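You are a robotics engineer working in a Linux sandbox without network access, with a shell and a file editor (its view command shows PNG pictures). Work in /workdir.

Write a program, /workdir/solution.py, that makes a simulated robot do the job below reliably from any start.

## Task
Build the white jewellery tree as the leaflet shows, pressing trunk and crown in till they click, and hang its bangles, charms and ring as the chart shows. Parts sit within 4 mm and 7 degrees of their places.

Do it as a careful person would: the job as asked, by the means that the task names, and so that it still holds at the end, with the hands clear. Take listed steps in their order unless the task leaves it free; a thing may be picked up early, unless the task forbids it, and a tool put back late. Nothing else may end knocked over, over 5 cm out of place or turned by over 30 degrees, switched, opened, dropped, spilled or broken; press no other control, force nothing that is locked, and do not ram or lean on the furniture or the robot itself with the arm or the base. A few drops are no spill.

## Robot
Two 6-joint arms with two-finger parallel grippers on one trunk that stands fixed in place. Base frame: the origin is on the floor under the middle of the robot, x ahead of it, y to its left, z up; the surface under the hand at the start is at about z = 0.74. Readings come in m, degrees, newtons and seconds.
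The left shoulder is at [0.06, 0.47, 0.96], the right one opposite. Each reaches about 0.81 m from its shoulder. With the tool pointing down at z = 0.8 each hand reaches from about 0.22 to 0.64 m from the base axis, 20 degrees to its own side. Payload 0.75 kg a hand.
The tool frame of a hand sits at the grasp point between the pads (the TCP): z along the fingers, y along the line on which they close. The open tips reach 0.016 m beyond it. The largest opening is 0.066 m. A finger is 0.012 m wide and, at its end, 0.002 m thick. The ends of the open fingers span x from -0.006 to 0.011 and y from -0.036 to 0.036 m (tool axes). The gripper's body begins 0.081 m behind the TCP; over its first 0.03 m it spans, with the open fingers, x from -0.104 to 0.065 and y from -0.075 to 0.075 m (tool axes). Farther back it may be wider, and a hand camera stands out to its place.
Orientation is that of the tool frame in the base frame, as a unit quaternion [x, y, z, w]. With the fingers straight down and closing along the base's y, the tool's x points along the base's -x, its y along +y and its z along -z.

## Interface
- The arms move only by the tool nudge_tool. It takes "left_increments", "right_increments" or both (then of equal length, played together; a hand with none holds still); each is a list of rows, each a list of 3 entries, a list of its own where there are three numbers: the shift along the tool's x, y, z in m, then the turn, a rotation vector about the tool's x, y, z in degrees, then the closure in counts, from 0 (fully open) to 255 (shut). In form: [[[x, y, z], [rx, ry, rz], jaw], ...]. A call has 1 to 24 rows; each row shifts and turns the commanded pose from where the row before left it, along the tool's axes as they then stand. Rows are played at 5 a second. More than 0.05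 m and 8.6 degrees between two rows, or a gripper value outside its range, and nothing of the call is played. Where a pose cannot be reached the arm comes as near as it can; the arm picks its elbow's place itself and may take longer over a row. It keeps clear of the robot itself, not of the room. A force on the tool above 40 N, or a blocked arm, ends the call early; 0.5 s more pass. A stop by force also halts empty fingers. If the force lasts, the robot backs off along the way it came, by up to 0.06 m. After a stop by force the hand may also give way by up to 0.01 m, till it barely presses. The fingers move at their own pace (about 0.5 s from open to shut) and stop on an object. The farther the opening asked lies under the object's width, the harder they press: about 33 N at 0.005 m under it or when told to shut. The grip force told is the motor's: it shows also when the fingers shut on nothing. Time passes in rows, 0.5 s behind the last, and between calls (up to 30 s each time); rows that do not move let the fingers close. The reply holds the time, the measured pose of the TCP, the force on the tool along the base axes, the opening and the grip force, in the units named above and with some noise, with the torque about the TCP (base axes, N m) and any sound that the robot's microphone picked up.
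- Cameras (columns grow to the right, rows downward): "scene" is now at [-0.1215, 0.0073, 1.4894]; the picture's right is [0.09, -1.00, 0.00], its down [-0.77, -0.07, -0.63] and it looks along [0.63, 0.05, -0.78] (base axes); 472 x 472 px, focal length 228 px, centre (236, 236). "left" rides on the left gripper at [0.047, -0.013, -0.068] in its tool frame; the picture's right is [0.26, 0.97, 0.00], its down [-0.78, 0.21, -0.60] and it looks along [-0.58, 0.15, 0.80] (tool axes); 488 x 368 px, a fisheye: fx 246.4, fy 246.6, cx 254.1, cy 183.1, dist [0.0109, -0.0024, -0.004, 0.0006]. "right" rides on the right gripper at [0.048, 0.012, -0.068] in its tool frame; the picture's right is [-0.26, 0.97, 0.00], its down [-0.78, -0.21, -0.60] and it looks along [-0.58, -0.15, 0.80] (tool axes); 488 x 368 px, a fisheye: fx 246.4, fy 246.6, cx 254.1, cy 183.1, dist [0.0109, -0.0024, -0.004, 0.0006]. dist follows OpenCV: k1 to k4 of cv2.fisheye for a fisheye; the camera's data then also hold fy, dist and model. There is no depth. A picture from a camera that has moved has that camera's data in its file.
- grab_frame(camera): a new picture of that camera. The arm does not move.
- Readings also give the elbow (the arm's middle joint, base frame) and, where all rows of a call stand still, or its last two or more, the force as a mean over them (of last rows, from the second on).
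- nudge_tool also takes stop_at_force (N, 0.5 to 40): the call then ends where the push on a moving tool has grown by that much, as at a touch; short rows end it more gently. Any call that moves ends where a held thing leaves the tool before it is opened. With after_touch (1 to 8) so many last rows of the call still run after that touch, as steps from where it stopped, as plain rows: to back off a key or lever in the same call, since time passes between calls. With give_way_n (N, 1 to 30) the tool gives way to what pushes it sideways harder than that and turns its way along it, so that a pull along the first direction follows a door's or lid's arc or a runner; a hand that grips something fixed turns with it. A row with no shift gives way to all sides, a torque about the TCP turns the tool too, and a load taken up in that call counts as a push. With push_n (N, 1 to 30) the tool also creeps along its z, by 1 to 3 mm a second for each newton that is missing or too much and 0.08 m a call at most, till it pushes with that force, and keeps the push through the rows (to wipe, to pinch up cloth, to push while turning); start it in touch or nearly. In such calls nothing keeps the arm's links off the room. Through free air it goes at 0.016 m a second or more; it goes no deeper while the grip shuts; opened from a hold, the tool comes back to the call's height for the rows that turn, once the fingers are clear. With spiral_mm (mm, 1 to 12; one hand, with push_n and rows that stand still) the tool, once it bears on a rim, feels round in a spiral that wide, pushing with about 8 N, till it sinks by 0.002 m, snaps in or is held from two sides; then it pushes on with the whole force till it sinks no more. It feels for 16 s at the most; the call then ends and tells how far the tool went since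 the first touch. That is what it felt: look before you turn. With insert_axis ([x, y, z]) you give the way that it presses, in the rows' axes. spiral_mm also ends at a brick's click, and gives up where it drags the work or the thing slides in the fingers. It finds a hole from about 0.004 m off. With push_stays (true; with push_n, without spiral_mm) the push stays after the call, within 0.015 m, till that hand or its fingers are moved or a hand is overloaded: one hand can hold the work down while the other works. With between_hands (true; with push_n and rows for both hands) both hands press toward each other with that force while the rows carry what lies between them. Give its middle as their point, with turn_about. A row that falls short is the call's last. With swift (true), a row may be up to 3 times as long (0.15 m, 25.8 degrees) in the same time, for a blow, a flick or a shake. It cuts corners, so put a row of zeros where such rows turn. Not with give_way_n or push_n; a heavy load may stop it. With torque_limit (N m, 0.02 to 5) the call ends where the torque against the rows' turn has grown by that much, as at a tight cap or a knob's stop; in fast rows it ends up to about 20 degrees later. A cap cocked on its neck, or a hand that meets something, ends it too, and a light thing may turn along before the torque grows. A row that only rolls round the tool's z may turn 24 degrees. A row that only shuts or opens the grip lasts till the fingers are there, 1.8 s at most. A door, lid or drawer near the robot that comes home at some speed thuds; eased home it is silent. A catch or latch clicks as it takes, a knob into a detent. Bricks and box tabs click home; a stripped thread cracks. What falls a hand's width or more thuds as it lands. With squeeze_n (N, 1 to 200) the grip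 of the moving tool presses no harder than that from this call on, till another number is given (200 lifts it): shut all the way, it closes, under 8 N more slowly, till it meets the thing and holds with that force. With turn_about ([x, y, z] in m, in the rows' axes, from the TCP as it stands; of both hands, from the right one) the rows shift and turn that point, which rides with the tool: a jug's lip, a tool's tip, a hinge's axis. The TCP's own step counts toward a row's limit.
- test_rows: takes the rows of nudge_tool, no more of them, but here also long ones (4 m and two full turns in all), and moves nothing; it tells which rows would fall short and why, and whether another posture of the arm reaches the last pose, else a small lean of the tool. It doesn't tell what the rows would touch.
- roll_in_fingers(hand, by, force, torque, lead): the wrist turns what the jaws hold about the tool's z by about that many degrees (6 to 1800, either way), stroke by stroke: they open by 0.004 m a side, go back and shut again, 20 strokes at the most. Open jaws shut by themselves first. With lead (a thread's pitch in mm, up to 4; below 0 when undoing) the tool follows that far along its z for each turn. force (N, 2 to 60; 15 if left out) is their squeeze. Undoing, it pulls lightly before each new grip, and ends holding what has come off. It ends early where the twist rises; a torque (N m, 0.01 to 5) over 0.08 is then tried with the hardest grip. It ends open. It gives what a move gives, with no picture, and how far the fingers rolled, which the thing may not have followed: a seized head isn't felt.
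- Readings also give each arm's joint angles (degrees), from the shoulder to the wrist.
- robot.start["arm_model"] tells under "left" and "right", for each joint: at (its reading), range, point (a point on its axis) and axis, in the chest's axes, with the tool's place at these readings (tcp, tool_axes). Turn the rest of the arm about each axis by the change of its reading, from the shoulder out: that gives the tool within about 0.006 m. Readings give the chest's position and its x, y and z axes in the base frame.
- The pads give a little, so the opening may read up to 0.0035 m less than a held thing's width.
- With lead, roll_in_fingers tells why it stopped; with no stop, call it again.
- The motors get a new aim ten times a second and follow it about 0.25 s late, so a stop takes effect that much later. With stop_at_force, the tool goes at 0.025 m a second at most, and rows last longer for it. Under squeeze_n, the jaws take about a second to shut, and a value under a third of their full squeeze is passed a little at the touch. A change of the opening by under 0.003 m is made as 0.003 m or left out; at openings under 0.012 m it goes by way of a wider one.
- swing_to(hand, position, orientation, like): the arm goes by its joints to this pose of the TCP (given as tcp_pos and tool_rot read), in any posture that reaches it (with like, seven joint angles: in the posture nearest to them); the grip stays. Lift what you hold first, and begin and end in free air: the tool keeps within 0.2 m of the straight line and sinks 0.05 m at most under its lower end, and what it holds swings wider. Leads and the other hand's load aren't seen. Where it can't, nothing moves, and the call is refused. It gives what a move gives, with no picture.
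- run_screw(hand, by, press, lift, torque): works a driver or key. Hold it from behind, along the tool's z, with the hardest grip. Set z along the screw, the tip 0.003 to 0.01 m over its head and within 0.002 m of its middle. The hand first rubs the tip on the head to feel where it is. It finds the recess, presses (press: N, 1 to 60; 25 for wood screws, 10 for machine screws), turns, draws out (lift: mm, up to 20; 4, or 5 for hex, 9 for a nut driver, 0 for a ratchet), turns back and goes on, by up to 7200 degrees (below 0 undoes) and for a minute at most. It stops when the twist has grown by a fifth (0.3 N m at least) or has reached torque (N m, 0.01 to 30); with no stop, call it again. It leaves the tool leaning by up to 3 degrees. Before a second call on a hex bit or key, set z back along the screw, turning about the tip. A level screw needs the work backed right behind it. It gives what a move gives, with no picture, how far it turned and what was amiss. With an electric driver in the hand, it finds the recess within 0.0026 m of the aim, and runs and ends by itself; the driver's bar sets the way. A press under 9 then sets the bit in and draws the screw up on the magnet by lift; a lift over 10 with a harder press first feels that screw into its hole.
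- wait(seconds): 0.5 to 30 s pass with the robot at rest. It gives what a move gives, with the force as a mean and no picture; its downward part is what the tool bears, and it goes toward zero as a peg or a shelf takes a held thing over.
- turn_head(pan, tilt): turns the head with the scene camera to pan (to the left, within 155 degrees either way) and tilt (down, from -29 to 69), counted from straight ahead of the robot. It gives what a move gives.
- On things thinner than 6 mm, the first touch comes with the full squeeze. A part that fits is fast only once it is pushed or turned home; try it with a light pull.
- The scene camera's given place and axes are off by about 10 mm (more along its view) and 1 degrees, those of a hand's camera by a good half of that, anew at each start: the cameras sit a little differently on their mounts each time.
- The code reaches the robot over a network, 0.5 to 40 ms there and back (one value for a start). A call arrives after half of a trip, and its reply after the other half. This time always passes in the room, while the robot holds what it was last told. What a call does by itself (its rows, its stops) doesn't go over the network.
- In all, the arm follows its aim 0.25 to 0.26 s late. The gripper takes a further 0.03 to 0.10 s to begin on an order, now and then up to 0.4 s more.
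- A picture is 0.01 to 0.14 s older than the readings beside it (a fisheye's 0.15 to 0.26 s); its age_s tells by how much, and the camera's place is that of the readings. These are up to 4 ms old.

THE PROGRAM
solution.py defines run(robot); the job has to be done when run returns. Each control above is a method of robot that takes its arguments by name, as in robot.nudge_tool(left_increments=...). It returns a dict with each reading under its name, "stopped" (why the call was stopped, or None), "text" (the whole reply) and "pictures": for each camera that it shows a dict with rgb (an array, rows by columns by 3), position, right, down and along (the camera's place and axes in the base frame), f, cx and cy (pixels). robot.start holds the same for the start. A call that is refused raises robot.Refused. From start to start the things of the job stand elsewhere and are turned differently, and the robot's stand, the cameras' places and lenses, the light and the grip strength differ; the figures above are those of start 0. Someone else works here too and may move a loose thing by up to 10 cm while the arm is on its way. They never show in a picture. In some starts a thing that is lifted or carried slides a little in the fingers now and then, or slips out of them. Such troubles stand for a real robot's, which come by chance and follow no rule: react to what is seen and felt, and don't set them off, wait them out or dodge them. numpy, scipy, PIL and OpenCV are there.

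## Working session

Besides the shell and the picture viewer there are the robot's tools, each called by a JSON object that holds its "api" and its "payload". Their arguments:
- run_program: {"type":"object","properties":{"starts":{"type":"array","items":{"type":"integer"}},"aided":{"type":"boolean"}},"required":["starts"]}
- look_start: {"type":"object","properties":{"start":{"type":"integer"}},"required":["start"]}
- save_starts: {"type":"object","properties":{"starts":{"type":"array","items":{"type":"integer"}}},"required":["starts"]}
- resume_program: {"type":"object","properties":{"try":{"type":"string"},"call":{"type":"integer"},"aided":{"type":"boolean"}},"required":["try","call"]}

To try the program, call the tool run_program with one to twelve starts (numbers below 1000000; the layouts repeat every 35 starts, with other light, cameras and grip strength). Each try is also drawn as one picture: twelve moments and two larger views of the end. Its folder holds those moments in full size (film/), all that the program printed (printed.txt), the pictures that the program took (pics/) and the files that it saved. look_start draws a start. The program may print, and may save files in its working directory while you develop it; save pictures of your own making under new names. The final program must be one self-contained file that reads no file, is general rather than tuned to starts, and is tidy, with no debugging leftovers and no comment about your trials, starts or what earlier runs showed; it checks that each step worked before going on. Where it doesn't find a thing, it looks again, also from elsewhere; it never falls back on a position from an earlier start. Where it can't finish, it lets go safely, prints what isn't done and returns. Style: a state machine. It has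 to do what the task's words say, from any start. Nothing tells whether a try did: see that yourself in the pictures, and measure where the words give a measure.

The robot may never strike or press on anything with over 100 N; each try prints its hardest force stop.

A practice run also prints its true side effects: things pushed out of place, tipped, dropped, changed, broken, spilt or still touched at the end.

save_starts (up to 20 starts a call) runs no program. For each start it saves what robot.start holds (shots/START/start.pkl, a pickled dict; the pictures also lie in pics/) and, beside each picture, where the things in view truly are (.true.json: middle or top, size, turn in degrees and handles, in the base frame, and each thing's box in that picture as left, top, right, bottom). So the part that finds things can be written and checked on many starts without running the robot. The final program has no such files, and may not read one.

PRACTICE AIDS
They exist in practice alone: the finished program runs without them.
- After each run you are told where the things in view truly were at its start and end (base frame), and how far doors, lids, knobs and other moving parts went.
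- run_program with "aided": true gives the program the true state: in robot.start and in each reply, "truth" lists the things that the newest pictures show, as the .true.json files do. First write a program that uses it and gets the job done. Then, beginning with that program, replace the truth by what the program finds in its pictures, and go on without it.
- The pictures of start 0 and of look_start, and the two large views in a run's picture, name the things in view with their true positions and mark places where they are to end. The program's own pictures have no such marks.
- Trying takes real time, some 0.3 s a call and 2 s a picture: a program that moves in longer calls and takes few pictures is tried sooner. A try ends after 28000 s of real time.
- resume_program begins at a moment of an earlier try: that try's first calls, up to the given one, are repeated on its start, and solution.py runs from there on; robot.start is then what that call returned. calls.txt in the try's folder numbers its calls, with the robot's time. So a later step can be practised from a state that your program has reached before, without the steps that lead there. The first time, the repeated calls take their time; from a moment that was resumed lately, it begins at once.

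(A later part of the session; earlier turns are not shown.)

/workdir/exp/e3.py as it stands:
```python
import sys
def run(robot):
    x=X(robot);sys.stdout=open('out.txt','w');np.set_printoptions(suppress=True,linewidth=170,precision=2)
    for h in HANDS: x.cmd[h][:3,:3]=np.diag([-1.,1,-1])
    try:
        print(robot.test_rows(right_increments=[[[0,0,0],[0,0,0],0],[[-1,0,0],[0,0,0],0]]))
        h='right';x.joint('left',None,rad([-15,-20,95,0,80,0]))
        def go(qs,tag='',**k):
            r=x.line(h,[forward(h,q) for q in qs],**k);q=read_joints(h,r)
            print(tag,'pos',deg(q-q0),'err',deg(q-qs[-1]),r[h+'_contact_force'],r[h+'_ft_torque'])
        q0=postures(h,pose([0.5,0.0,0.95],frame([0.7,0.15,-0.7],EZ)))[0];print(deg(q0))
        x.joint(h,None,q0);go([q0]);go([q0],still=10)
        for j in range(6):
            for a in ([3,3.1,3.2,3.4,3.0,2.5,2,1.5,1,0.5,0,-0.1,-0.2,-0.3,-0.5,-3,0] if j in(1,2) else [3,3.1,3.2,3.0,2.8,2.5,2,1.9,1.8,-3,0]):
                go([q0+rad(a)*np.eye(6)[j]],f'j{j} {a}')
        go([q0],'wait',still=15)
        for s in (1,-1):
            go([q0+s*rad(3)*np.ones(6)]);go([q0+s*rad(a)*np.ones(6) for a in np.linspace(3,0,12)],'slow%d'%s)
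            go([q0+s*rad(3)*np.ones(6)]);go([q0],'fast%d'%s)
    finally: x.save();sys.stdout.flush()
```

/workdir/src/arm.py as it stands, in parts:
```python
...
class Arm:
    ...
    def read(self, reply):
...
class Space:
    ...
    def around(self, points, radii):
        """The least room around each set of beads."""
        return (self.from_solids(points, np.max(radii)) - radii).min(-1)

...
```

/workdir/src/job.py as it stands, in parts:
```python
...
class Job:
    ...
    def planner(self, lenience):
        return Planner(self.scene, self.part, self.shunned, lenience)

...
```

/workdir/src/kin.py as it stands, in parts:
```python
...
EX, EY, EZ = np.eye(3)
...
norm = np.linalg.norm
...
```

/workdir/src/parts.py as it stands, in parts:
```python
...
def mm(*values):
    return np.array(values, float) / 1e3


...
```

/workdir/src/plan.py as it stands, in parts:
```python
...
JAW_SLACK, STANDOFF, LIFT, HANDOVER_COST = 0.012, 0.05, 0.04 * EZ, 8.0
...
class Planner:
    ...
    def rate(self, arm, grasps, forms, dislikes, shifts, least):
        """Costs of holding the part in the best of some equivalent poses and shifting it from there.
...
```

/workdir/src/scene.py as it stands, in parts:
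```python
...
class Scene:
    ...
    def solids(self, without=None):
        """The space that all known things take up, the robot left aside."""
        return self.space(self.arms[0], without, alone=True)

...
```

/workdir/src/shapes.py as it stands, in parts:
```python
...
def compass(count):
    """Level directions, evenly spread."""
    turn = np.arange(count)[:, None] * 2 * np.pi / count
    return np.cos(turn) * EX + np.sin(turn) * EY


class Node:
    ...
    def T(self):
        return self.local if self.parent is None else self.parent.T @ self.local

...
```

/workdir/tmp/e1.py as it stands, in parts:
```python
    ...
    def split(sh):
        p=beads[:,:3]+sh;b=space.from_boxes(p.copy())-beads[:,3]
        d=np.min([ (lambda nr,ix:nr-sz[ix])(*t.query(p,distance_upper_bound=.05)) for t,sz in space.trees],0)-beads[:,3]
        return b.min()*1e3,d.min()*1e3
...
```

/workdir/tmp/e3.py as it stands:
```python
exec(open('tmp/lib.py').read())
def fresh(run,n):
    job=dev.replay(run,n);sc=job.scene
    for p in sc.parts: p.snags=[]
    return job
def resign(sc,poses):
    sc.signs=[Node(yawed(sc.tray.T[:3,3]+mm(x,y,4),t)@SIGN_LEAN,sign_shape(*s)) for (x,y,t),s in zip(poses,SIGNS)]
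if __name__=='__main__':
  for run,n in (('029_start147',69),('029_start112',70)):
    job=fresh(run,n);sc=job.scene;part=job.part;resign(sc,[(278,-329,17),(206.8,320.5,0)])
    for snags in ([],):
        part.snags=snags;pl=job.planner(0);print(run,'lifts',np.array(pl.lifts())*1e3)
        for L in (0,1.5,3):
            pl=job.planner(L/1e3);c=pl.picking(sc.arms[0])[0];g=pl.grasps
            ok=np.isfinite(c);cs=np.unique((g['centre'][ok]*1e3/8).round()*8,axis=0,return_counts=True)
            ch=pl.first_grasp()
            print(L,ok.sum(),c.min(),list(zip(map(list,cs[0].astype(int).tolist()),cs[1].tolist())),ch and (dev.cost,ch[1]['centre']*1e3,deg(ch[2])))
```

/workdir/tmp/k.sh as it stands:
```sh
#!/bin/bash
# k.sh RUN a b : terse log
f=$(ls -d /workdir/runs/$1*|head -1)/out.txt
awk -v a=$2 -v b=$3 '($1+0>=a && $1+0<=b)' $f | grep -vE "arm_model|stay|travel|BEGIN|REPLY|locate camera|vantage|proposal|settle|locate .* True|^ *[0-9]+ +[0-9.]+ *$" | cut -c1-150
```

```bash
cd /workdir && cat src/scene.py; cat exp/dev.py; cat exp/draw.py; cat mk.py
```

```text
# ---------------------------------------------------------------- the scene

SIGHT = unit([-0.26, 0, 0.96])


def posture_cost(q, room):
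    """Dislike of joint limits, a straight wrist and a stretched elbow; endless beyond the limits."""
    elbow, wrist = q[..., 2], np.abs(q[..., 4])
    cost = 2 * ramp(room, rad(12), 0) + 2 * ramp(wrist, rad(20), rad(5)) + 8 * ramp(elbow, rad(42), rad(26))
    return np.where((room > 0) & (wrist > 1.5 * STRAIGHT_WRIST), cost, np.inf)


def viewpoints(arm, target, distances):
    """Random tool poses from which a hand's camera faces a point, and their lines of sight."""
    tools = random_poses(len(distances))
    sights = tools[:, :3, :3] @ SIGHT
    return shifted(tools, target - sights * distances[:, None] - tools[:, :3, :3] @ arm.mount[:3, 3]), sights


class Scene:
    """Both arms, and all that they have seen of the table."""

    def __init__(self, robot):
        self.robot = robot
        self.arms = [Arm(robot, hand) for hand in HANDS]
        self.arms[0].other, self.arms[1].other = self.arms[::-1]
        self.tray = Node(pose([0.45, 0, TABLE]), tray_shape())
        self.foot = Node(pose(mm(*FOOT_PLACE)), foot_shape(), self.tray).doubt([1, 1, 0.05], [0.02, 0.02, 0.5])
        self.room = [Node(np.eye(4), stand_shape()), Node(np.eye(4), surroundings_shape(), self.tray)]
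        self.parts, self.signs, self.misfits = kit(self.foot), [], 0

    @property
    def holder(self):
        return next((arm for arm in self.arms if arm.held), None)

    def bodies(self):
        return [self.tray, self.foot] + self.signs + [part for part in self.parts if part.found]

    def space(self, arm, without=None, alone=False):
        """The room that an arm has; `alone` leaves out the other arm, which can be moved away."""
        other = arm.other
        left_out = (without, arm.held, other.held if alone else None)
        beads = [body.beads for body in self.bodies() if body not in left_out]
        boxes = [(inv(body.T @ pose(box[:3])), box[3:], apply(body.T, box[:3])[2] + abs(body.T[2, :3]) @ box[3:])
                 for body in self.bodies() + self.room if not len(body.shape.beads) for box in body.shape.boxes]
        load = None
        if arm.held and arm.held is not without:
            load = np.c_[apply(arm.held.local, arm.held.shape.beads[:, :3]), arm.held.shape.beads[:, 3]]
        return Space(arm, np.vstack(beads + ([] if alone else [other.beads()])), boxes, load, self.tray.T[:3, 3])

    def solids(self, without=None):
        """The space that all known things take up, the robot left aside."""
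        return self.space(self.arms[0], without, alone=True)

    def move(self, arm, goal):
        """Bring an arm to a posture through free air, sending the other away if it is in the way."""
        space, other = self.space(arm), arm.other
        crowded = space.room(goal[None]) < min(0.02, self.space(arm, alone=True).room(goal[None])[0] - 0.001)
        path = None if crowded and not other.held else space.route(goal)
        if path is None and not other.held and norm(other.q - PARKED) > 0.2:
            other.travel(self.space(other).route(PARKED) or [other.q], stay=True)
            path = self.space(arm).route(goal)
        if path is None:
            raise Setback(f"the {arm.hand} arm has no free way")
        arm.way_out = []
        arm.travel(path, stay=True)

    # Looking

    def picture(self, camera, node=None, balance=(1, 1, 1)):
        view = View(self.robot.grab_frame(camera=camera)["pictures"][camera], node, balance)
        for arm in self.arms:
            for corners in arm.gripper.pieces(arm.opening)[:5 if arm.hand == camera else None]:
                view.cover(apply(arm.tool.T, corners))
            if arm.hand != camera:
                links, cube = arm.links(arm.q)[:, :3], 0.04 * grid(*[(-1, 1)] * 3)
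                for a, b in ((SHOULDER[arm.hand], links[0]), (links[0], links[-2]), links[-2:]):
                    view.cover(np.vstack([a + cube, b + cube]))
        return view

    def look(self, arm):
        """Take a picture with a hand, and learn from the fixed things in it where the hand is."""
        view = self.picture(arm.hand, arm.camera_node(), arm.balance)
        stem = [self.foot] + [part for part in self.parts if part.placed and part.clicks]
        play = 0.05 if self.foot.share > 0.65 else 1.0
        self.foot.loosen((play, play, 0), (0, 0, 0.7 * play), self.foot.T)
        for part in stem[1:]:
            part.loosen(0.05, 0.1, part.T)
        if locate([(view, mark) for mark in [self.tray] + stem], [view.node] + stem, self.bodies(), 0.38, 12):
            arm.learn(view.node)
            self.misfits = self.misfits + 1 if self.foot.share < 0.5 else self.misfits // 2
        else:
            self.misfits += view.sees(apply(self.tray.T, self.tray.shape.samples[:, :3]), 0.4).mean() > 0.15
        view.node, view.arm = arm.camera_node(), arm
        if len(arm.whites) < 150:
            arm.whites += white_samples(view, self.foot)
        return view

    def vantage(self, arm, points, distance, dislike, height=0.0, coming=()):
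        """A posture in free air from which the hand's camera sees some points, or None.

        It keeps well clear of the other arm's coming postures, and looks past the first of them.
        """
        stretch = random.uniform(0, 1, 3000) ** 2
        tools, sights = viewpoints(arm, points.mean(0), distance * (1 + stretch))
        q, room = arm.solve(tools)
        cost = posture_cost(q, room) + 2 * norm((q - arm.q) * LEVERS, axis=2) + (dislike(sights) + 3 * stretch)[:, None]
        q, cost = q[np.arange(len(q)), cost.argmin(1)], cost.min(1)
        cost[apply_each(tools, np.vstack(arm.gripper.pieces(FULL_OPENING)))[..., 2].min(1) < TABLE + height] = np.inf
        spaces = [self.space(arm)] + [Space(arm, arm.other.beads(each), []) for each in coming]
        best, least = None, np.inf
        for rank, some in enumerate(np.argsort(cost)[:600].reshape(15, -1)):
            some = some[cost[some] < least - 0.25 * rank]
            for space, margin in zip(spaces, [0.022] + [0.029] * len(coming)):
                some = some[space.room(q[some], FULL_OPENING) > margin]
            for k in some:
                seen = arm.field.shows(arm.field.pixels(apply(inv(tools[k] @ arm.mount), points)), 1.0)
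                seen &= ~np.any([space.blocks((tools[k] @ arm.mount)[:3, 3], points) for space in spaces[:2]], 0)
                total = cost[k] + (25 if len(coming) else 10) * np.mean(~seen)
                best, least = (q[k], total) if total < least else (best, least)
        dev.note("vantage", arm.hand, "%.1f" % least)
        return best

    def take_post(self, arm, *wishes):
        """Bring a hand to a vantage and open it; says whether there was one. Without one the arm is parked."""
        goal = self.vantage(arm, *wishes)
        self.move(arm, PARKED if goal is None else goal)
        if arm.jaw:
            arm.set_jaws(FULL_OPENING)
        return goal is not None

    def look_anew(self, arm, points, distance, views, height=0.0):
        """A view down on some points from another side than earlier views had, or None."""
        middle = points.mean(0)
        earlier = [unit(middle - view.eye) for view in views if view.sees(middle, 2 * distance)]

        def dislike(sights):
            return 8 * np.abs(sights[:, 2] + 0.9) + sum(4 * ramp(norm(sights - old, axis=1), 0.7, 0) for old in earlier)

        return self.look(arm) if self.take_post(arm, points, distance, dislike, height) else None

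    def watch(self, part, *arms, beside=(), starts=(), stray=4):
        """Fit a part, and others beside it, to new pictures; says how well they bear it out."""
        views, parent = [self.look(arm) for arm in arms], part.parent
        for view in views:
            if view.arm.held is part:
                part.attach(view.node)
        bodies = [part, *beside]
        share = locate(list(itertools.product(views, bodies)), bodies + [view.node for view in views],
                       self.bodies(), part.least_share, 8, starts, stray)
        for view in views if share else ():
            view.arm.learn(view.node)
        part.attach(parent)
        return share


def locate(pairs, free, occluders, least_share, least_weight, starts=(), stray=1):
    """Fit nodes, searching within the doubt of the first; gives the share of it that edges bear out.

    Where that fits poorly, the first node may stray by so many times its doubt, if it gains well by that.
    If it is not seen, the share is 0 and the nodes stay as they were.
    """
    node, saved, doubt = free[0], [each.local for each in free], free[0].cov
    outlines = [o for o in (Outline(view, body, occluders) for view, body in pairs) if len(o.uv)]
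    if not outlines:
        return 0.0
    slopes = np.vstack([o.slopes(node) for o in outlines])
    blur, results = np.sqrt(np.mean(dot(slopes @ doubt, slopes))), []
    for scale in sorted({1, stray}):
        steps = [np.zeros(6), *starts]
        if scale > 1 and max(result[1] for result in results) > 0.6:
            break
        if blur * scale > 3:
            guesses = 1.3 * scale * random.multivariate_normal(np.zeros(6), doubt, 3000)
            steps += list(guesses[np.argsort(-search(outlines, node, guesses, 4))[:4]])
        for step in steps:
            node.cov = doubt * scale ** 2
            fitted, cov = fit(pairs, free, occluders, (12, 8, 4, 2.5) if blur * scale > 2 else (6, 3), step)
            share, weight = agreement(fitted, node if node.shape else None)
            share *= weight > least_weight
            merit = share - max(0.12, 12 / (weight + 1)) * (scale > 1)
            results.append((merit, share, fitted, cov, [each.local for each in free]))
            for each, local in zip(free, saved):
                each.local, node.cov = local, doubt
            if share > 0.7 and not len(starts):
                break
    merit, share, fitted, cov, poses = max(results, key=lambda result: result[0])
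    dev.note("locate", getattr(node, "name", "camera"), "blur %.1f share %.2f w %.0f" % (blur, share, agreement(fitted, node if node.shape else None)[1]), merit > least_share, "STRAY from %.2f" % results[0][1] if merit < share else "", twist(inv(saved[0]) @ poses[0]) * U, np.sqrt(np.diag(cov))[:6] * U, "|", *["%.2f/%.0f" % agreement(fitted, b) for b in dict.fromkeys(b for _, b in pairs) if b is not node])
    dev.show(list(dict.fromkeys(v for v, _ in pairs))[-2:], fitted, getattr(node, "name", "camera"))
    for _, body in pairs:
        borne_out, weight = agreement(fitted, body)
        body.share = borne_out if weight > 25 else 1
    if merit <= least_share:
        return 0.0
    for k, each in enumerate(free):
        each.local, each.cov = poses[k], cov[6 * k:6 * k + 6, 6 * k:6 * k + 6]
    return share


def white_samples(view, foot):
    """Colours of the white foot's top, scaled to their mean."""
    points = apply(foot.T, grid(mm(-45, -25, 15, 30), np.linspace(-0.08, 0.08, 10), [0]))
    uv = view.project(points)
    colours = np.float32(view.raw[view.cells(uv[view.shows(uv, 1.0)])])
    colours = colours[(colours.min(1) > 70) & (colours.max(1) < 252)]
    return list(colours.mean(1, keepdims=True) / colours)


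# ================= development harness (never part of the final program)
import os, pickle, sys, time, traceback, types, glob
class Pick(pickle.Pickler):
    def persistent_id(s, o):
        if isinstance(o, (type, types.FunctionType)) and globals().get(o.__name__) is o: return ('g', o.__name__)
        if isinstance(o, (Tap, Replay)): return ('robot',)
        if isinstance(o, np.ndarray) and id(o) in dev.files: return ('pic', dev.files[id(o)][0])
    def reducer_override(s, o):
        if isinstance(o, View):
            d = {k: v for k, v in o.__dict__.items() if k not in ('rgb', '_oriented', 'depth', 'clear') and not k.startswith('_')}
            d['depth'] = cv2.imencode('.png', np.uint16(np.clip(o.depth, 0, 9) * 1000))[1]
            d['clear'] = cv2.imencode('.png', o.clear)[1]
            return (new_view, (), d, None, None, set_view)
        return NotImplemented
def new_view(): return View.__new__(View)
def set_view(v, d):
    v.__dict__.update(d); v.depth = np.float32(cv2.imdecode(d['depth'], -1)) / 1000; v.clear = cv2.imdecode(d['clear'], -1)
    v.set_balance(v.balance)
class Unpick(pickle.Unpickler):
    def persistent_load(s, p):
        if p[0] == 'g': return globals()[p[1]]
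        if p[0] == 'robot': return dev.robot
        f = p[1] if os.path.exists(p[1]) else sorted(glob.glob('/workdir/runs/*/' + os.path.basename(p[1])))[0]
        a = np.load(f); dev.keep(a, p[1]); return a
class Tap:
    def __init__(s, robot): s.r = robot; s.start = robot.start; s.Refused = robot.Refused
    def __getattr__(s, name):
        if name.startswith('__'): raise AttributeError(name)
        def call(**a):
            dev.n += 1
            try: rep = getattr(s.r, name)(**a)
            except s.Refused as e:
                dev.record(name, a, str(e)); dev.note('REFUSED', name, str(e)[:200]); raise
            dev.record(name, a, rep)
            return rep
        return call
class Replay:
    class Refused(Exception): pass
    class End(BaseException): pass
    def __init__(s, run, n=0):
        s.f = open(run + '/log.pkl', 'rb'); s.n = n; s.start = Unpick(s.f).load()['rep']
    def __getattr__(s, name):
        if name.startswith('__'): raise AttributeError(name)
        def call(**a):
            while True:
                try: e = Unpick(s.f).load()
                except EOFError: raise s.End('end of log')
                if e['n'] > s.n and (e['name'] == name or name == 'grab_frame' or e['name'] == 'grab_frame'): break
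            if e['name'] != name or a.get('camera') != e['args'].get('camera'): raise s.End('diverged at %d: %s for %s' % (e['n'], e['name'], name))
            s.n = dev.n = e['n']
            if isinstance(e['rep'], str): raise s.Refused(e['rep'])
            dev.heed(e['rep']); return e['rep']
        return call
class Dev:
    def __init__(s): s.n = 0; s.files = {}; s.out = sys.stdout; s.log = None; s.robot = None; s.clock = 0; s.truth = {}; s.dir = '/workdir/tmp/dev/'; s.t0 = time.time(); s.stop = None; s.shown = []
    def keep(s, a, f):
        import weakref
        k = id(a); s.files[k] = (f, weakref.ref(a, lambda _: s.files.pop(k, None)))
    def heed(s, rep):
        s.clock = rep.get('clock', s.clock)
        if rep.get('truth'): s.things = rep['truth']
        for t in rep.get('truth') or []: s.truth[t['name']] = t
        extra = {k: v for k, v in rep.items() if v and not k.startswith(('left', 'right', 'chest', 'head', 'text', 'pic', 'truth', 'clock', 'taken'))}
        if extra: s.note('REPLY', str(extra)[:300])
    def record(s, name, a, rep):
        if not isinstance(rep, str):
            for c, p in rep.get('pictures', {}).items():
                f = '%s_%04d_%s.npy' % (s.tag, s.n, c); p['rgb'] = np.array(p['rgb'], np.uint8); np.save(f, p['rgb']); s.keep(p['rgb'], f)
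            s.heed(rep); rep = {k: ({c: dict(p) for c, p in v.items()} if k == 'pictures' else v) for k, v in rep.items()}
        Pick(s.log).dump(dict(n=s.n, name=name, args=a, rep=rep)); s.log.flush()
    def note(s, *a): print('%4d %6.1f' % (s.n, s.clock), *a, file=s.out, flush=True)
    def show(s, views, outs, label=''):
        f = s.dir + 'v%04d_%s.jpg' % (s.n, label.replace(' ', '_')[:30]); s.shown.append(f)
        cv2.imwrite(f, np.hstack([draw(v, outs, 2, '%d %s' % (s.n, label))[:736] if v.dist is not None else draw(v, outs, 2, label)[104:840] for v in views]))
    def checkpoint(s, job):
        if s.log:
            with open('c%04d.pkl' % s.n, 'wb') as f: Pick(f).dump((job, random.bit_generator.state, s.truth))
        if s.stop and eval(s.stop, globals(), dict(job=job, n=s.n, state=job.state.name, part=job.part.name if job.part else '')): raise Replay.End('stop')
    def cheat(s, scene):
        y = [t for t in s.truth.values() if t['name'].startswith('yellow')][0]['centre']; d = scene.tray.T[:3, 3] - [y[0] - .028, y[1] + .215, .74]
        for part in scene.parts:
            t = s.truth.get({'spur': 'ring spur', 'green ring': 'green resin ring'}.get(part.name))
            if t: part.local = yawed(t['centre'] + d - (0.0185 * EZ if part.peg else 0), t['yaw']); part.found = True; part.doubt(2, 3)
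    def load(s, path):
        job, state, s.truth = Unpick(open(path, 'rb')).load(); random.bit_generator.state = state
        s.n = int(path[-8:-4])
        for p, new in zip(job.scene.parts, kit(job.scene.foot)):
            p.home = (p.home[0] if hasattr(p, 'home') else p.support), new.seat
            if not p.homeward: new.seat = p.seat
            for k, v in new.__dict__.items():
                if k in ('shape', 'slot', 'seat', 'way', 'spine', 'dip', 'length') or not hasattr(p, k): setattr(p, k, v)
        if s.robot is not None:
            fresh = Job(s.robot)
            for old, new in zip([job, job.scene] + job.scene.arms, [fresh, fresh.scene] + fresh.scene.arms):
                for k, v in new.__dict__.items():
                    if k == 'gripper' or not hasattr(old, k): setattr(old, k, v)
        for o in job.scene.parts + [job.scene.tray, job.scene.foot] + [v.node for v in getattr(job.scene, 'views', [])]: o.__dict__.setdefault('share', 1)
        if job.__dict__.get('hold') is None: job.hold = job.part.local if job.part else None
        for arm in job.scene.arms:
            if 'balance' in arm.__dict__: arm.whites = [arm.__dict__.pop('balance')] * 200
            vs = [v for v in getattr(job.scene, 'views', []) if getattr(v, 'arm', None) is arm]
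            if getattr(arm, 'field', None) is None and vs:
                import copy; f = arm.field = copy.copy(vs[0]); f.node = Node(arm.mount); f.depth = 9 * np.float32(f.clear)
                for c in arm.gripper.pieces(FULL_OPENING)[:5]: f.cover(c)
        return job
    def replay(s, run, n):
        run = glob.glob('/workdir/runs/%s*' % run)[0]; os.makedirs(s.dir, exist_ok=True); s.robot = Replay(run, n)
        return s.load('%s/c%04d.pkl' % (run, n))
dev = Dev()
def run(robot):
    dev.out = open('out.txt', 'w'); dev.log = open('log.pkl', 'wb'); dev.dir = ''; dev.tag = 'p%08x' % np.random.default_rng().integers(1 << 32)
    dev.robot = Tap(robot); dev.stop = STOP; cv2.setNumThreads(1)
    try:
        job = dev.load(RESUME) if RESUME else None
        dev.record('start', {}, robot.start)
        job = job or Job(dev.robot)
        globals().get('experiment', Job.run)(job)
    except Replay.End: pass
    except Exception: dev.note(traceback.format_exc()); print(traceback.format_exc()[-160:])
    dev.note('end wall %.0f cpu %.0f' % (time.time() - dev.t0, time.process_time()))
U=np.repeat([1e3,57.2958],3)
def ortho(v,z,x,y,res,org=(0,0),g=0.02):
    xs=np.arange(x[1],x[0],-res);ys=np.arange(y[1],y[0],-res)
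    P=grid(xs+org[0],ys+org[1],[z]).reshape(len(xs),len(ys),3)
    uv=v.project(P).astype('f');im=cv2.remap(v.raw,uv,None,cv2.INTER_CUBIC).clip(0,255).astype('u1')[...,::-1].copy()
    return im
def draw(v,outs,s=2,label='',mask=False):
    im=v.raw[...,::-1].astype('u1')
    if mask: im[v.depth<1,0]=160
    im=cv2.resize(im,None,fx=s,fy=s,interpolation=cv2.INTER_CUBIC)
    for o in outs:
        if o.view is not v: continue
        sup=o.support() if hasattr(o,'merit') else np.ones(len(o.uv))
        for (u,w),k in zip(o.uv,sup):
            x,y=int((u+.5)*s),int((w+.5)*s);im[max(y-1,0):y+1,max(x-1,0):x+1]=(0,255,0) if k>0.4 else (0,0,255)
    cv2.putText(im,label,(3,20),0,0.6,(0,255,255),2);return im
def sheet(ims,name='tmp/a.png',W=2000):
    h=max(i.shape[0] for i in ims);w=max(i.shape[1] for i in ims);c=max(1,min(len(ims),W//w));r=-(-len(ims)//c)
    M=np.zeros((h*r,w*c,3),'u1')
    for k,i in enumerate(ims): M[k//c*h:k//c*h+i.shape[0],k%c*w:k%c*w+i.shape[1]]=i
    cv2.imwrite(name,M)
np.set_printoptions(suppress=True,linewidth=170,precision=2)
#!/usr/bin/env python3
"""mk.py final | mk.py [resume=RUN:CALL] [stop=EXPR] [exp=NAME]"""
import sys,re,glob
a=dict(x.split('=',1) for x in sys.argv[1:] if '=' in x)
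src=''.join(open(f'/workdir/src/{f}.py').read() for f in open('/workdir/src/ORDER').read().split())
if 'final' in sys.argv:
    src=''.join(l for l in src.splitlines(True) if not re.match(r'\s*dev\.',l))
    assert not re.search(r'\bdev\b',src)
else:
    res=None
    if 'resume' in a:
        r,n=a['resume'].split(':');res='%s/c%04d.pkl'%(glob.glob('/workdir/runs/%s*'%r)[0],int(n));open(res)
    src+='\n'+open('/workdir/exp/draw.py').read()+open('/workdir/exp/dev.py').read()+'RESUME=%r\nSTOP=%r\n'%(res,a.get('stop'))
    if 'exp' in a: src+=open('/workdir/exp/%s.py'%a['exp']).read()
compile(src,'solution.py','exec');open('/workdir/solution.py','w').write(src);print(len(src.splitlines()),'lines')
```

```bash
cd /workdir && export OMP_NUM_THREADS=1 OPENBLAS_NUM_THREADS=1 && cat > tmp/e4.py <<'EOF'
exec(open('tmp/e3.py').read().split("if __name__")[0])
for run,n in (('029_start147',69),('029_start112',70)):
    job=fresh(run,n);sc=job.scene;part=job.part;resign(sc,[(278,-329,17),(206.8,320.5,0)])
    print(run,part.name,'T',part.T[:3,3]*1e3,'axis',part.T[:3,2],'tray',sc.tray.T[:3,3]*1e3)
    for p in sc.parts:
        if p.found and norm(p.middle-part.middle)<0.2: print('   ',p.name,p.middle*1e3,p.parent is sc.tray)
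    for s in sc.signs: print('   sign',s.T[:3,3]*1e3)
    short, middling, long = mm(8, 15, 35)[:, None, None] * compass(12)
    ways = ([[LIFT]] + [[LIFT / 2 + aside, LIFT + aside] for aside in [*short, *middling]]
                + [[0.007 * EZ, 0.009 * EZ + aside, LIFT + aside] for aside in [*middling, *long]])
    space, beads, steps = sc.solids(part), part.beads, np.linspace(0.2, 1, 5)[:, None]
    paths = [np.vstack([a + steps * (b - a) for a, b in itertools.pairwise([0 * LIFT] + way)]) for way in ways]
    clear=[space.around(path[path[:, 2] > 0.006, None] + beads[:, :3], beads[:, 3]).min() for path in paths]
    pl=job.planner(0.0015);arm=sc.arms[0];g=pl.grasps
    def show(c):
        ok=np.isfinite(c);cs=np.unique((g['centre'][ok]*1e3/8).round()*8,axis=0,return_counts=True)
        return ok.sum(),round(c.min(),1),list(zip(map(list,cs[0].astype(int).tolist()),cs[1].tolist()))
    for arm in sc.arms:
        print(arm.hand,'nolift',show(pl.rate(arm,g,part.T[None],[0],[0*LIFT],0.0008)[0]))
    for w,c in zip(ways,clear):
        if c>0.0 or len(w)==1:
            print(len(w),(w[-1]*1e3).round(),'clear %.1f'%(c*1e3),[show(pl.rate(arm,g,part.T[None],[0],[0*LIFT]+w,0.0008)[0]) for arm in sc.arms])
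EOF
time python3 tmp/e4.py
```

```text
029_start147 long trunk T [654.67 202.76 777.72] axis [ 0.47  0.84 -0.27] tray [519.33   4.29 740.  ]
    long trunk [676.7  242.27 765.06] False
    medium right bough [498.49 283.93 794.78] True
    medium left bough [545.57 283.83 794.51] True
    short right bough [591.81 265.64 794.3 ] True
    short left bough [638.92 265.71 794.27] True
   sign [ 797.33 -324.71  744.  ]
   sign [726.13 324.79 744.  ]
left nolift (np.int64(13), np.float64(2.3), [([16, -32, 64], 13)])
right nolift (np.int64(0), np.float64(inf), [])
1 [ 0.  0. 40.] clear -1.0 [(np.int64(12), np.float64(2.3), [([16, -32, 64], 12)]), (np.int64(0), np.float64(inf), [])]
2 [ 8.  0. 40.] clear 1.4 [(np.int64(0), np.float64(inf), []), (np.int64(0), np.float64(inf), [])]
2 [ 7.  4. 40.] clear 1.8 [(np.int64(0), np.float64(inf), []), (np.int64(0), np.float64(inf), [])]
2 [ 4.  7. 40.] clear 2.7 [(np.int64(0), np.float64(inf), []), (np.int64(0), np.float64(inf), [])]
2 [ 4. -7. 40.] clear 2.7 [(np.int64(0), np.float64(inf), []), (np.int64(0), np.float64(inf), [])]
2 [ 7. -4. 40.] clear 1.8 [(np.int64(0), np.float64(inf), []), (np.int64(0), np.float64(inf), [])]
2 [ 8. 13. 40.] clear 1.6 [(np.int64(0), np.float64(inf), []), (np.int64(0), np.float64(inf), [])]
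2 [  8. -13.  40.] clear 1.6 [(np.int64(0), np.float64(inf), []), (np.int64(0), np.float64(inf), [])]
3 [ 0. 35. 40.] clear 0.5 [(np.int64(1), np.float64(3.7), [([16, -32, 64], 1)]), (np.int64(0), np.float64(inf), [])]
029_start112 long trunk T [648.12 188.18 777.69] axis [ 0.47  0.84 -0.27] tray [512.9  -10.48 740.  ]
    long trunk [670.29 227.63 765.09] False
    medium right bough [492.49 268.85 794.34] True
    medium left bough [539.46 269.07 794.53] True
    short right bough [585.53 250.78 794.57] True
    short left bough [632.56 250.73 794.34] True
   sign [ 790.9  -339.48  744.  ]
   sign [719.7  310.02 744.  ]
left nolift (np.int64(13), np.float64(2.3), [([16, -32, 64], 13)])
right nolift (np.int64(0), np.float64(inf), [])
1 [ 0.  0. 40.] clear -1.0 [(np.int64(12), np.float64(2.4), [([16, -32, 64], 12)]), (np.int64(0), np.float64(inf), [])]
2 [ 8.  0. 40.] clear 1.4 [(np.int64(0), np.float64(inf), []), (np.int64(0), np.float64(inf), [])]
2 [ 7.  4. 40.] clear 1.7 [(np.int64(0), np.float64(inf), []), (np.int64(0), np.float64(inf), [])]
2 [ 4.  7. 40.] clear 2.7 [(np.int64(0), np.float64(inf), []), (np.int64(0), np.float64(inf), [])]
2 [ 4. -7. 40.] clear 2.8 [(np.int64(0), np.float64(inf), []), (np.int64(0), np.float64(inf), [])]
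2 [ 7. -4. 40.] clear 1.7 [(np.int64(0), np.float64(inf), []), (np.int64(0), np.float64(inf), [])]
2 [ 8. 13. 40.] clear 1.5 [(np.int64(0), np.float64(inf), []), (np.int64(0), np.float64(inf), [])]
2 [  8. -13.  40.] clear 1.5 [(np.int64(0), np.float64(inf), []), (np.int64(0), np.float64(inf), [])]
3 [ 0. 35. 40.] clear 0.7 [(np.int64(1), np.float64(3.6), [([16, -32, 64], 1)]), (np.int64(0), np.float64(inf), [])]
real	0m7.372s
user	0m6.630s
sys	0m0.727s
```

```bash
cd /workdir && ls runs | tail -12 && ls runs/029_start147* | head -30 && cat tmp/m.py && tmp/k.sh 029_start147 55 100
```

```text
028_start94
028_start95
029_start100
029_start101
029_start103
029_start112
029_start125
029_start147
029_start90
029_start97
029_start98
029_start99
c0000.pkl
c0019.pkl
c0062.pkl
c0069.pkl
c0076.pkl
c0078.pkl
c0079.pkl
c0082.pkl
c0096.pkl
c0113.pkl
c0151.pkl
c0160.pkl
c0214.pkl
c0273.pkl
c0335.pkl
c0398.pkl
c0459.pkl
c0473.pkl
c0520.pkl
c0568.pkl
c0623.pkl
c0633.pkl
c0691.pkl
c0742.pkl
c0803.pkl
c0858.pkl
c0906.pkl
c0952.pkl
c0996.pkl
c1048.pkl
import sys,glob,cv2,numpy as np
# m.py RUN scale n.. : mosaic of the run's own pics
d=glob.glob('runs/%s*'%sys.argv[1])[0];s=float(sys.argv[2]);ims=[]
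for a in sys.argv[3:]:
    f=glob.glob(d+'/pics/%03d_*.png'%int(a))[0];im=cv2.resize(cv2.imread(f),None,fx=s,fy=s,interpolation=cv2.INTER_CUBIC)
    cv2.putText(im,f.split('/')[-1][:-4],(3,20),0,.6,(0,255,255),2);ims.append(im)
w=max(i.shape[1] for i in ims);h=max(i.shape[0] for i in ims);c=min(len(ims),2000//w);M=np.zeros((h*-(-len(ims)//c),w*c,3),'u1')
for k,i in enumerate(ims): M[k//c*h:k//c*h+i.shape[0],k%c*w:k%c*w+i.shape[1]]=i
cv2.imwrite('tmp/a.png',M)
  62  122.8 views 19 [array([0.96, 0.99, 1.06]), array([0.96, 0.99, 1.06])]
  62  122.8 locate long trunk blur 2.4 share 0.10 w 394 False  [-2.35 -2.73  1.61  2.45 -0.17  2.01] [0.5  0.43 0.23 0.32 0.42 0.39] |
  62  122.8 locate medium trunk blur 1.3 share 0.21 w 260 False  [ 0.44 -1.24 -1.27  0.71  0.75 -0.9 ] [0.49 0.47 0.22 0.44 0.5  0.53] |
  62  122.8 locate crown blur 2.9 share 0.10 w 361 False  [ 4.46  1.41 -0.68  0.99 -0.99 -6.88] [0.33 0.39 0.3  0.31 0.32 0.18] |
  62  122.8 locate spur blur 1.1 share 0.04 w 112 False  [ 0.51 -1.74  0.85  2.32  3.55  0.03] [0.52 0.57 0.69 1.12 1.   2.  ] |
  62  122.8 locate long trunk blur 2.5 share 0.30 w 275 False  [ 5.17  6.82 -7.36  9.43 -5.5  -1.69] [0.53 0.62 0.28 0.46 0.42 0.26] |
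  62  122.8 locate long trunk blur 2.9 share 0.25 w 246 False  [-5.45  0.74  4.6   0.52 -0.5   3.33] [0.15 0.18 0.31 0.34 0.23 0.37] |
  62  122.8 locate medium trunk blur 2.3 share 0.29 w 294 False  [-3.01  1.36 -3.8   2.41  8.45 -0.08] [0.41 0.5  0.28 0.47 0.4  0.26] |
  62  122.8 locate medium trunk blur 2.6 share 0.24 w 227 False  [ 6.75 -4.18 -7.49 -3.11 -2.49  3.99] [0.43 0.56 0.36 0.48 0.43 0.29] |
  62  122.8 locate medium trunk blur 2.8 share 0.26 w 285 False  [ 3.68  4.06 -3.3   3.75 -5.86  5.44] [0.38 0.41 0.28 0.39 0.39 0.27] |
  62  122.8 FOUND long trunk True 0.73 [157.42 238.06  25.24] [ 0.47  0.84 -0.27]
  62  122.8 FOUND medium trunk True 0.69 [-156.13   13.16   25.65] [ 0.89 -0.16  0.43]
  62  122.8 locate crown blur 3.3 share 0.28 w 412 False  [ 2.76 -0.48 17.99  4.48 -3.42 -2.78] [0.13 0.17 0.21 0.18 0.15 0.2 ] |
  62  122.8 locate crown blur 3.4 share 0.28 w 437 False  [ 5.24  2.73  6.24  6.06 -6.86 -0.18] [0.22 0.34 0.26 0.27 0.19 0.16] |
  62  122.8 locate crown blur 3.5 share 0.25 w 428 False  [  3.12 -11.29   4.87  -7.69   3.12  -3.73] [0.14 0.32 0.22 0.25 0.14 0.26] |
  62  122.8 locate crown blur 3.6 share 0.22 w 413 False  [-6.49 -3.42 -0.58 -1.    2.18  1.54] [0.19 0.28 0.23 0.2  0.17 0.17] |
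  62  122.8 FOUND crown True 0.77 [-166.15 -223.2    23.28] [-0.96 -0.03 -0.27]
  62  122.8 locate spur blur 1.9 share 0.31 w 158 False  [-2.79  3.2   2.25  2.22 -3.19  2.56] [0.25 0.27 0.33 0.7  0.62 2.97] |
  62  122.8 locate spur blur 2.0 share 0.22 w 171 False  [ 4.4  -0.42  0.04  0.78 -5.21 -0.27] [0.26 0.25 0.33 0.6  0.7  3.58] |
  62  122.8 FOUND spur True 0.82 [-54.89 -69.93  38.65] [-0.  0.  1.]
  62  122.8 FOUND green ring True 0.55 [-182.72  -76.61    4.94] [ 0.03 -0.01  1.  ]
  62  122.8 ===== CHOOSE  wall 199 cpu 31 mem 243
  62  122.8 ===== FIND long trunk wall 199 cpu 31 mem 243
  69  160.8 ===== PICK long trunk wall 221 cpu 32 mem 253
  69  160.8 plan left (17.0, 1) 0.0 home
  76  178.6 grip left 0.0154 0.0162 32.8 [ 17.89 -35.15  66.95]
  76  178.6 ===== DRAW long trunk wall 238 cpu 35 mem 253
  78  181.6 SETBACK DRAW the left arm is held up
  78  181.6 ===== RECOVER long trunk wall 244 cpu 35 mem 253
  79  183.0 ===== INSPECT long trunk wall 247 cpu 35 mem 253
  82  189.1 SETBACK INSPECT something has fallen
  82  189.1 ===== RECOVER long trunk wall 266 cpu 37 mem 253
  96  212.0 REBASE [519.33   4.29 740.     0.     0.     0.  ]
  96  212.0 REBASE [55.17  0.36 32.62 -0.02  0.01  0.07]
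  96  212.0 ===== FIND long trunk wall 288 cpu 39 mem 256
```

```bash
cd /workdir && ls runs/029_start147/v006*long* runs/029_start147/v007*long*; python3 - <<'EOF'
import cv2,glob,numpy as np
fs=sorted(glob.glob('/workdir/runs/029_start147/v00[67]*long_trunk.jpg'))
print(fs)
ims=[cv2.imread(f) for f in fs[-3:]]
print([i.shape for i in ims])
cv2.imwrite('/workdir/tmp/a.png',np.hstack([ims[0][:, :976],ims[-1][:, :976]]))
EOF
```

```text
runs/029_start147/v0062_long_left_bough.jpg
runs/029_start147/v0062_long_right_bough.jpg
runs/029_start147/v0062_long_trunk.jpg
runs/029_start147/v0069_long_trunk.jpg
runs/029_start147/v0072_long_trunk.jpg
runs/029_start147/v0074_long_trunk.jpg
['/workdir/runs/029_start147/v0062_long_trunk.jpg', '/workdir/runs/029_start147/v0069_long_trunk.jpg', '/workdir/runs/029_start147/v0072_long_trunk.jpg', '/workdir/runs/029_start147/v0074_long_trunk.jpg']
[(736, 1952, 3), (736, 976, 3), (736, 976, 3)]
```

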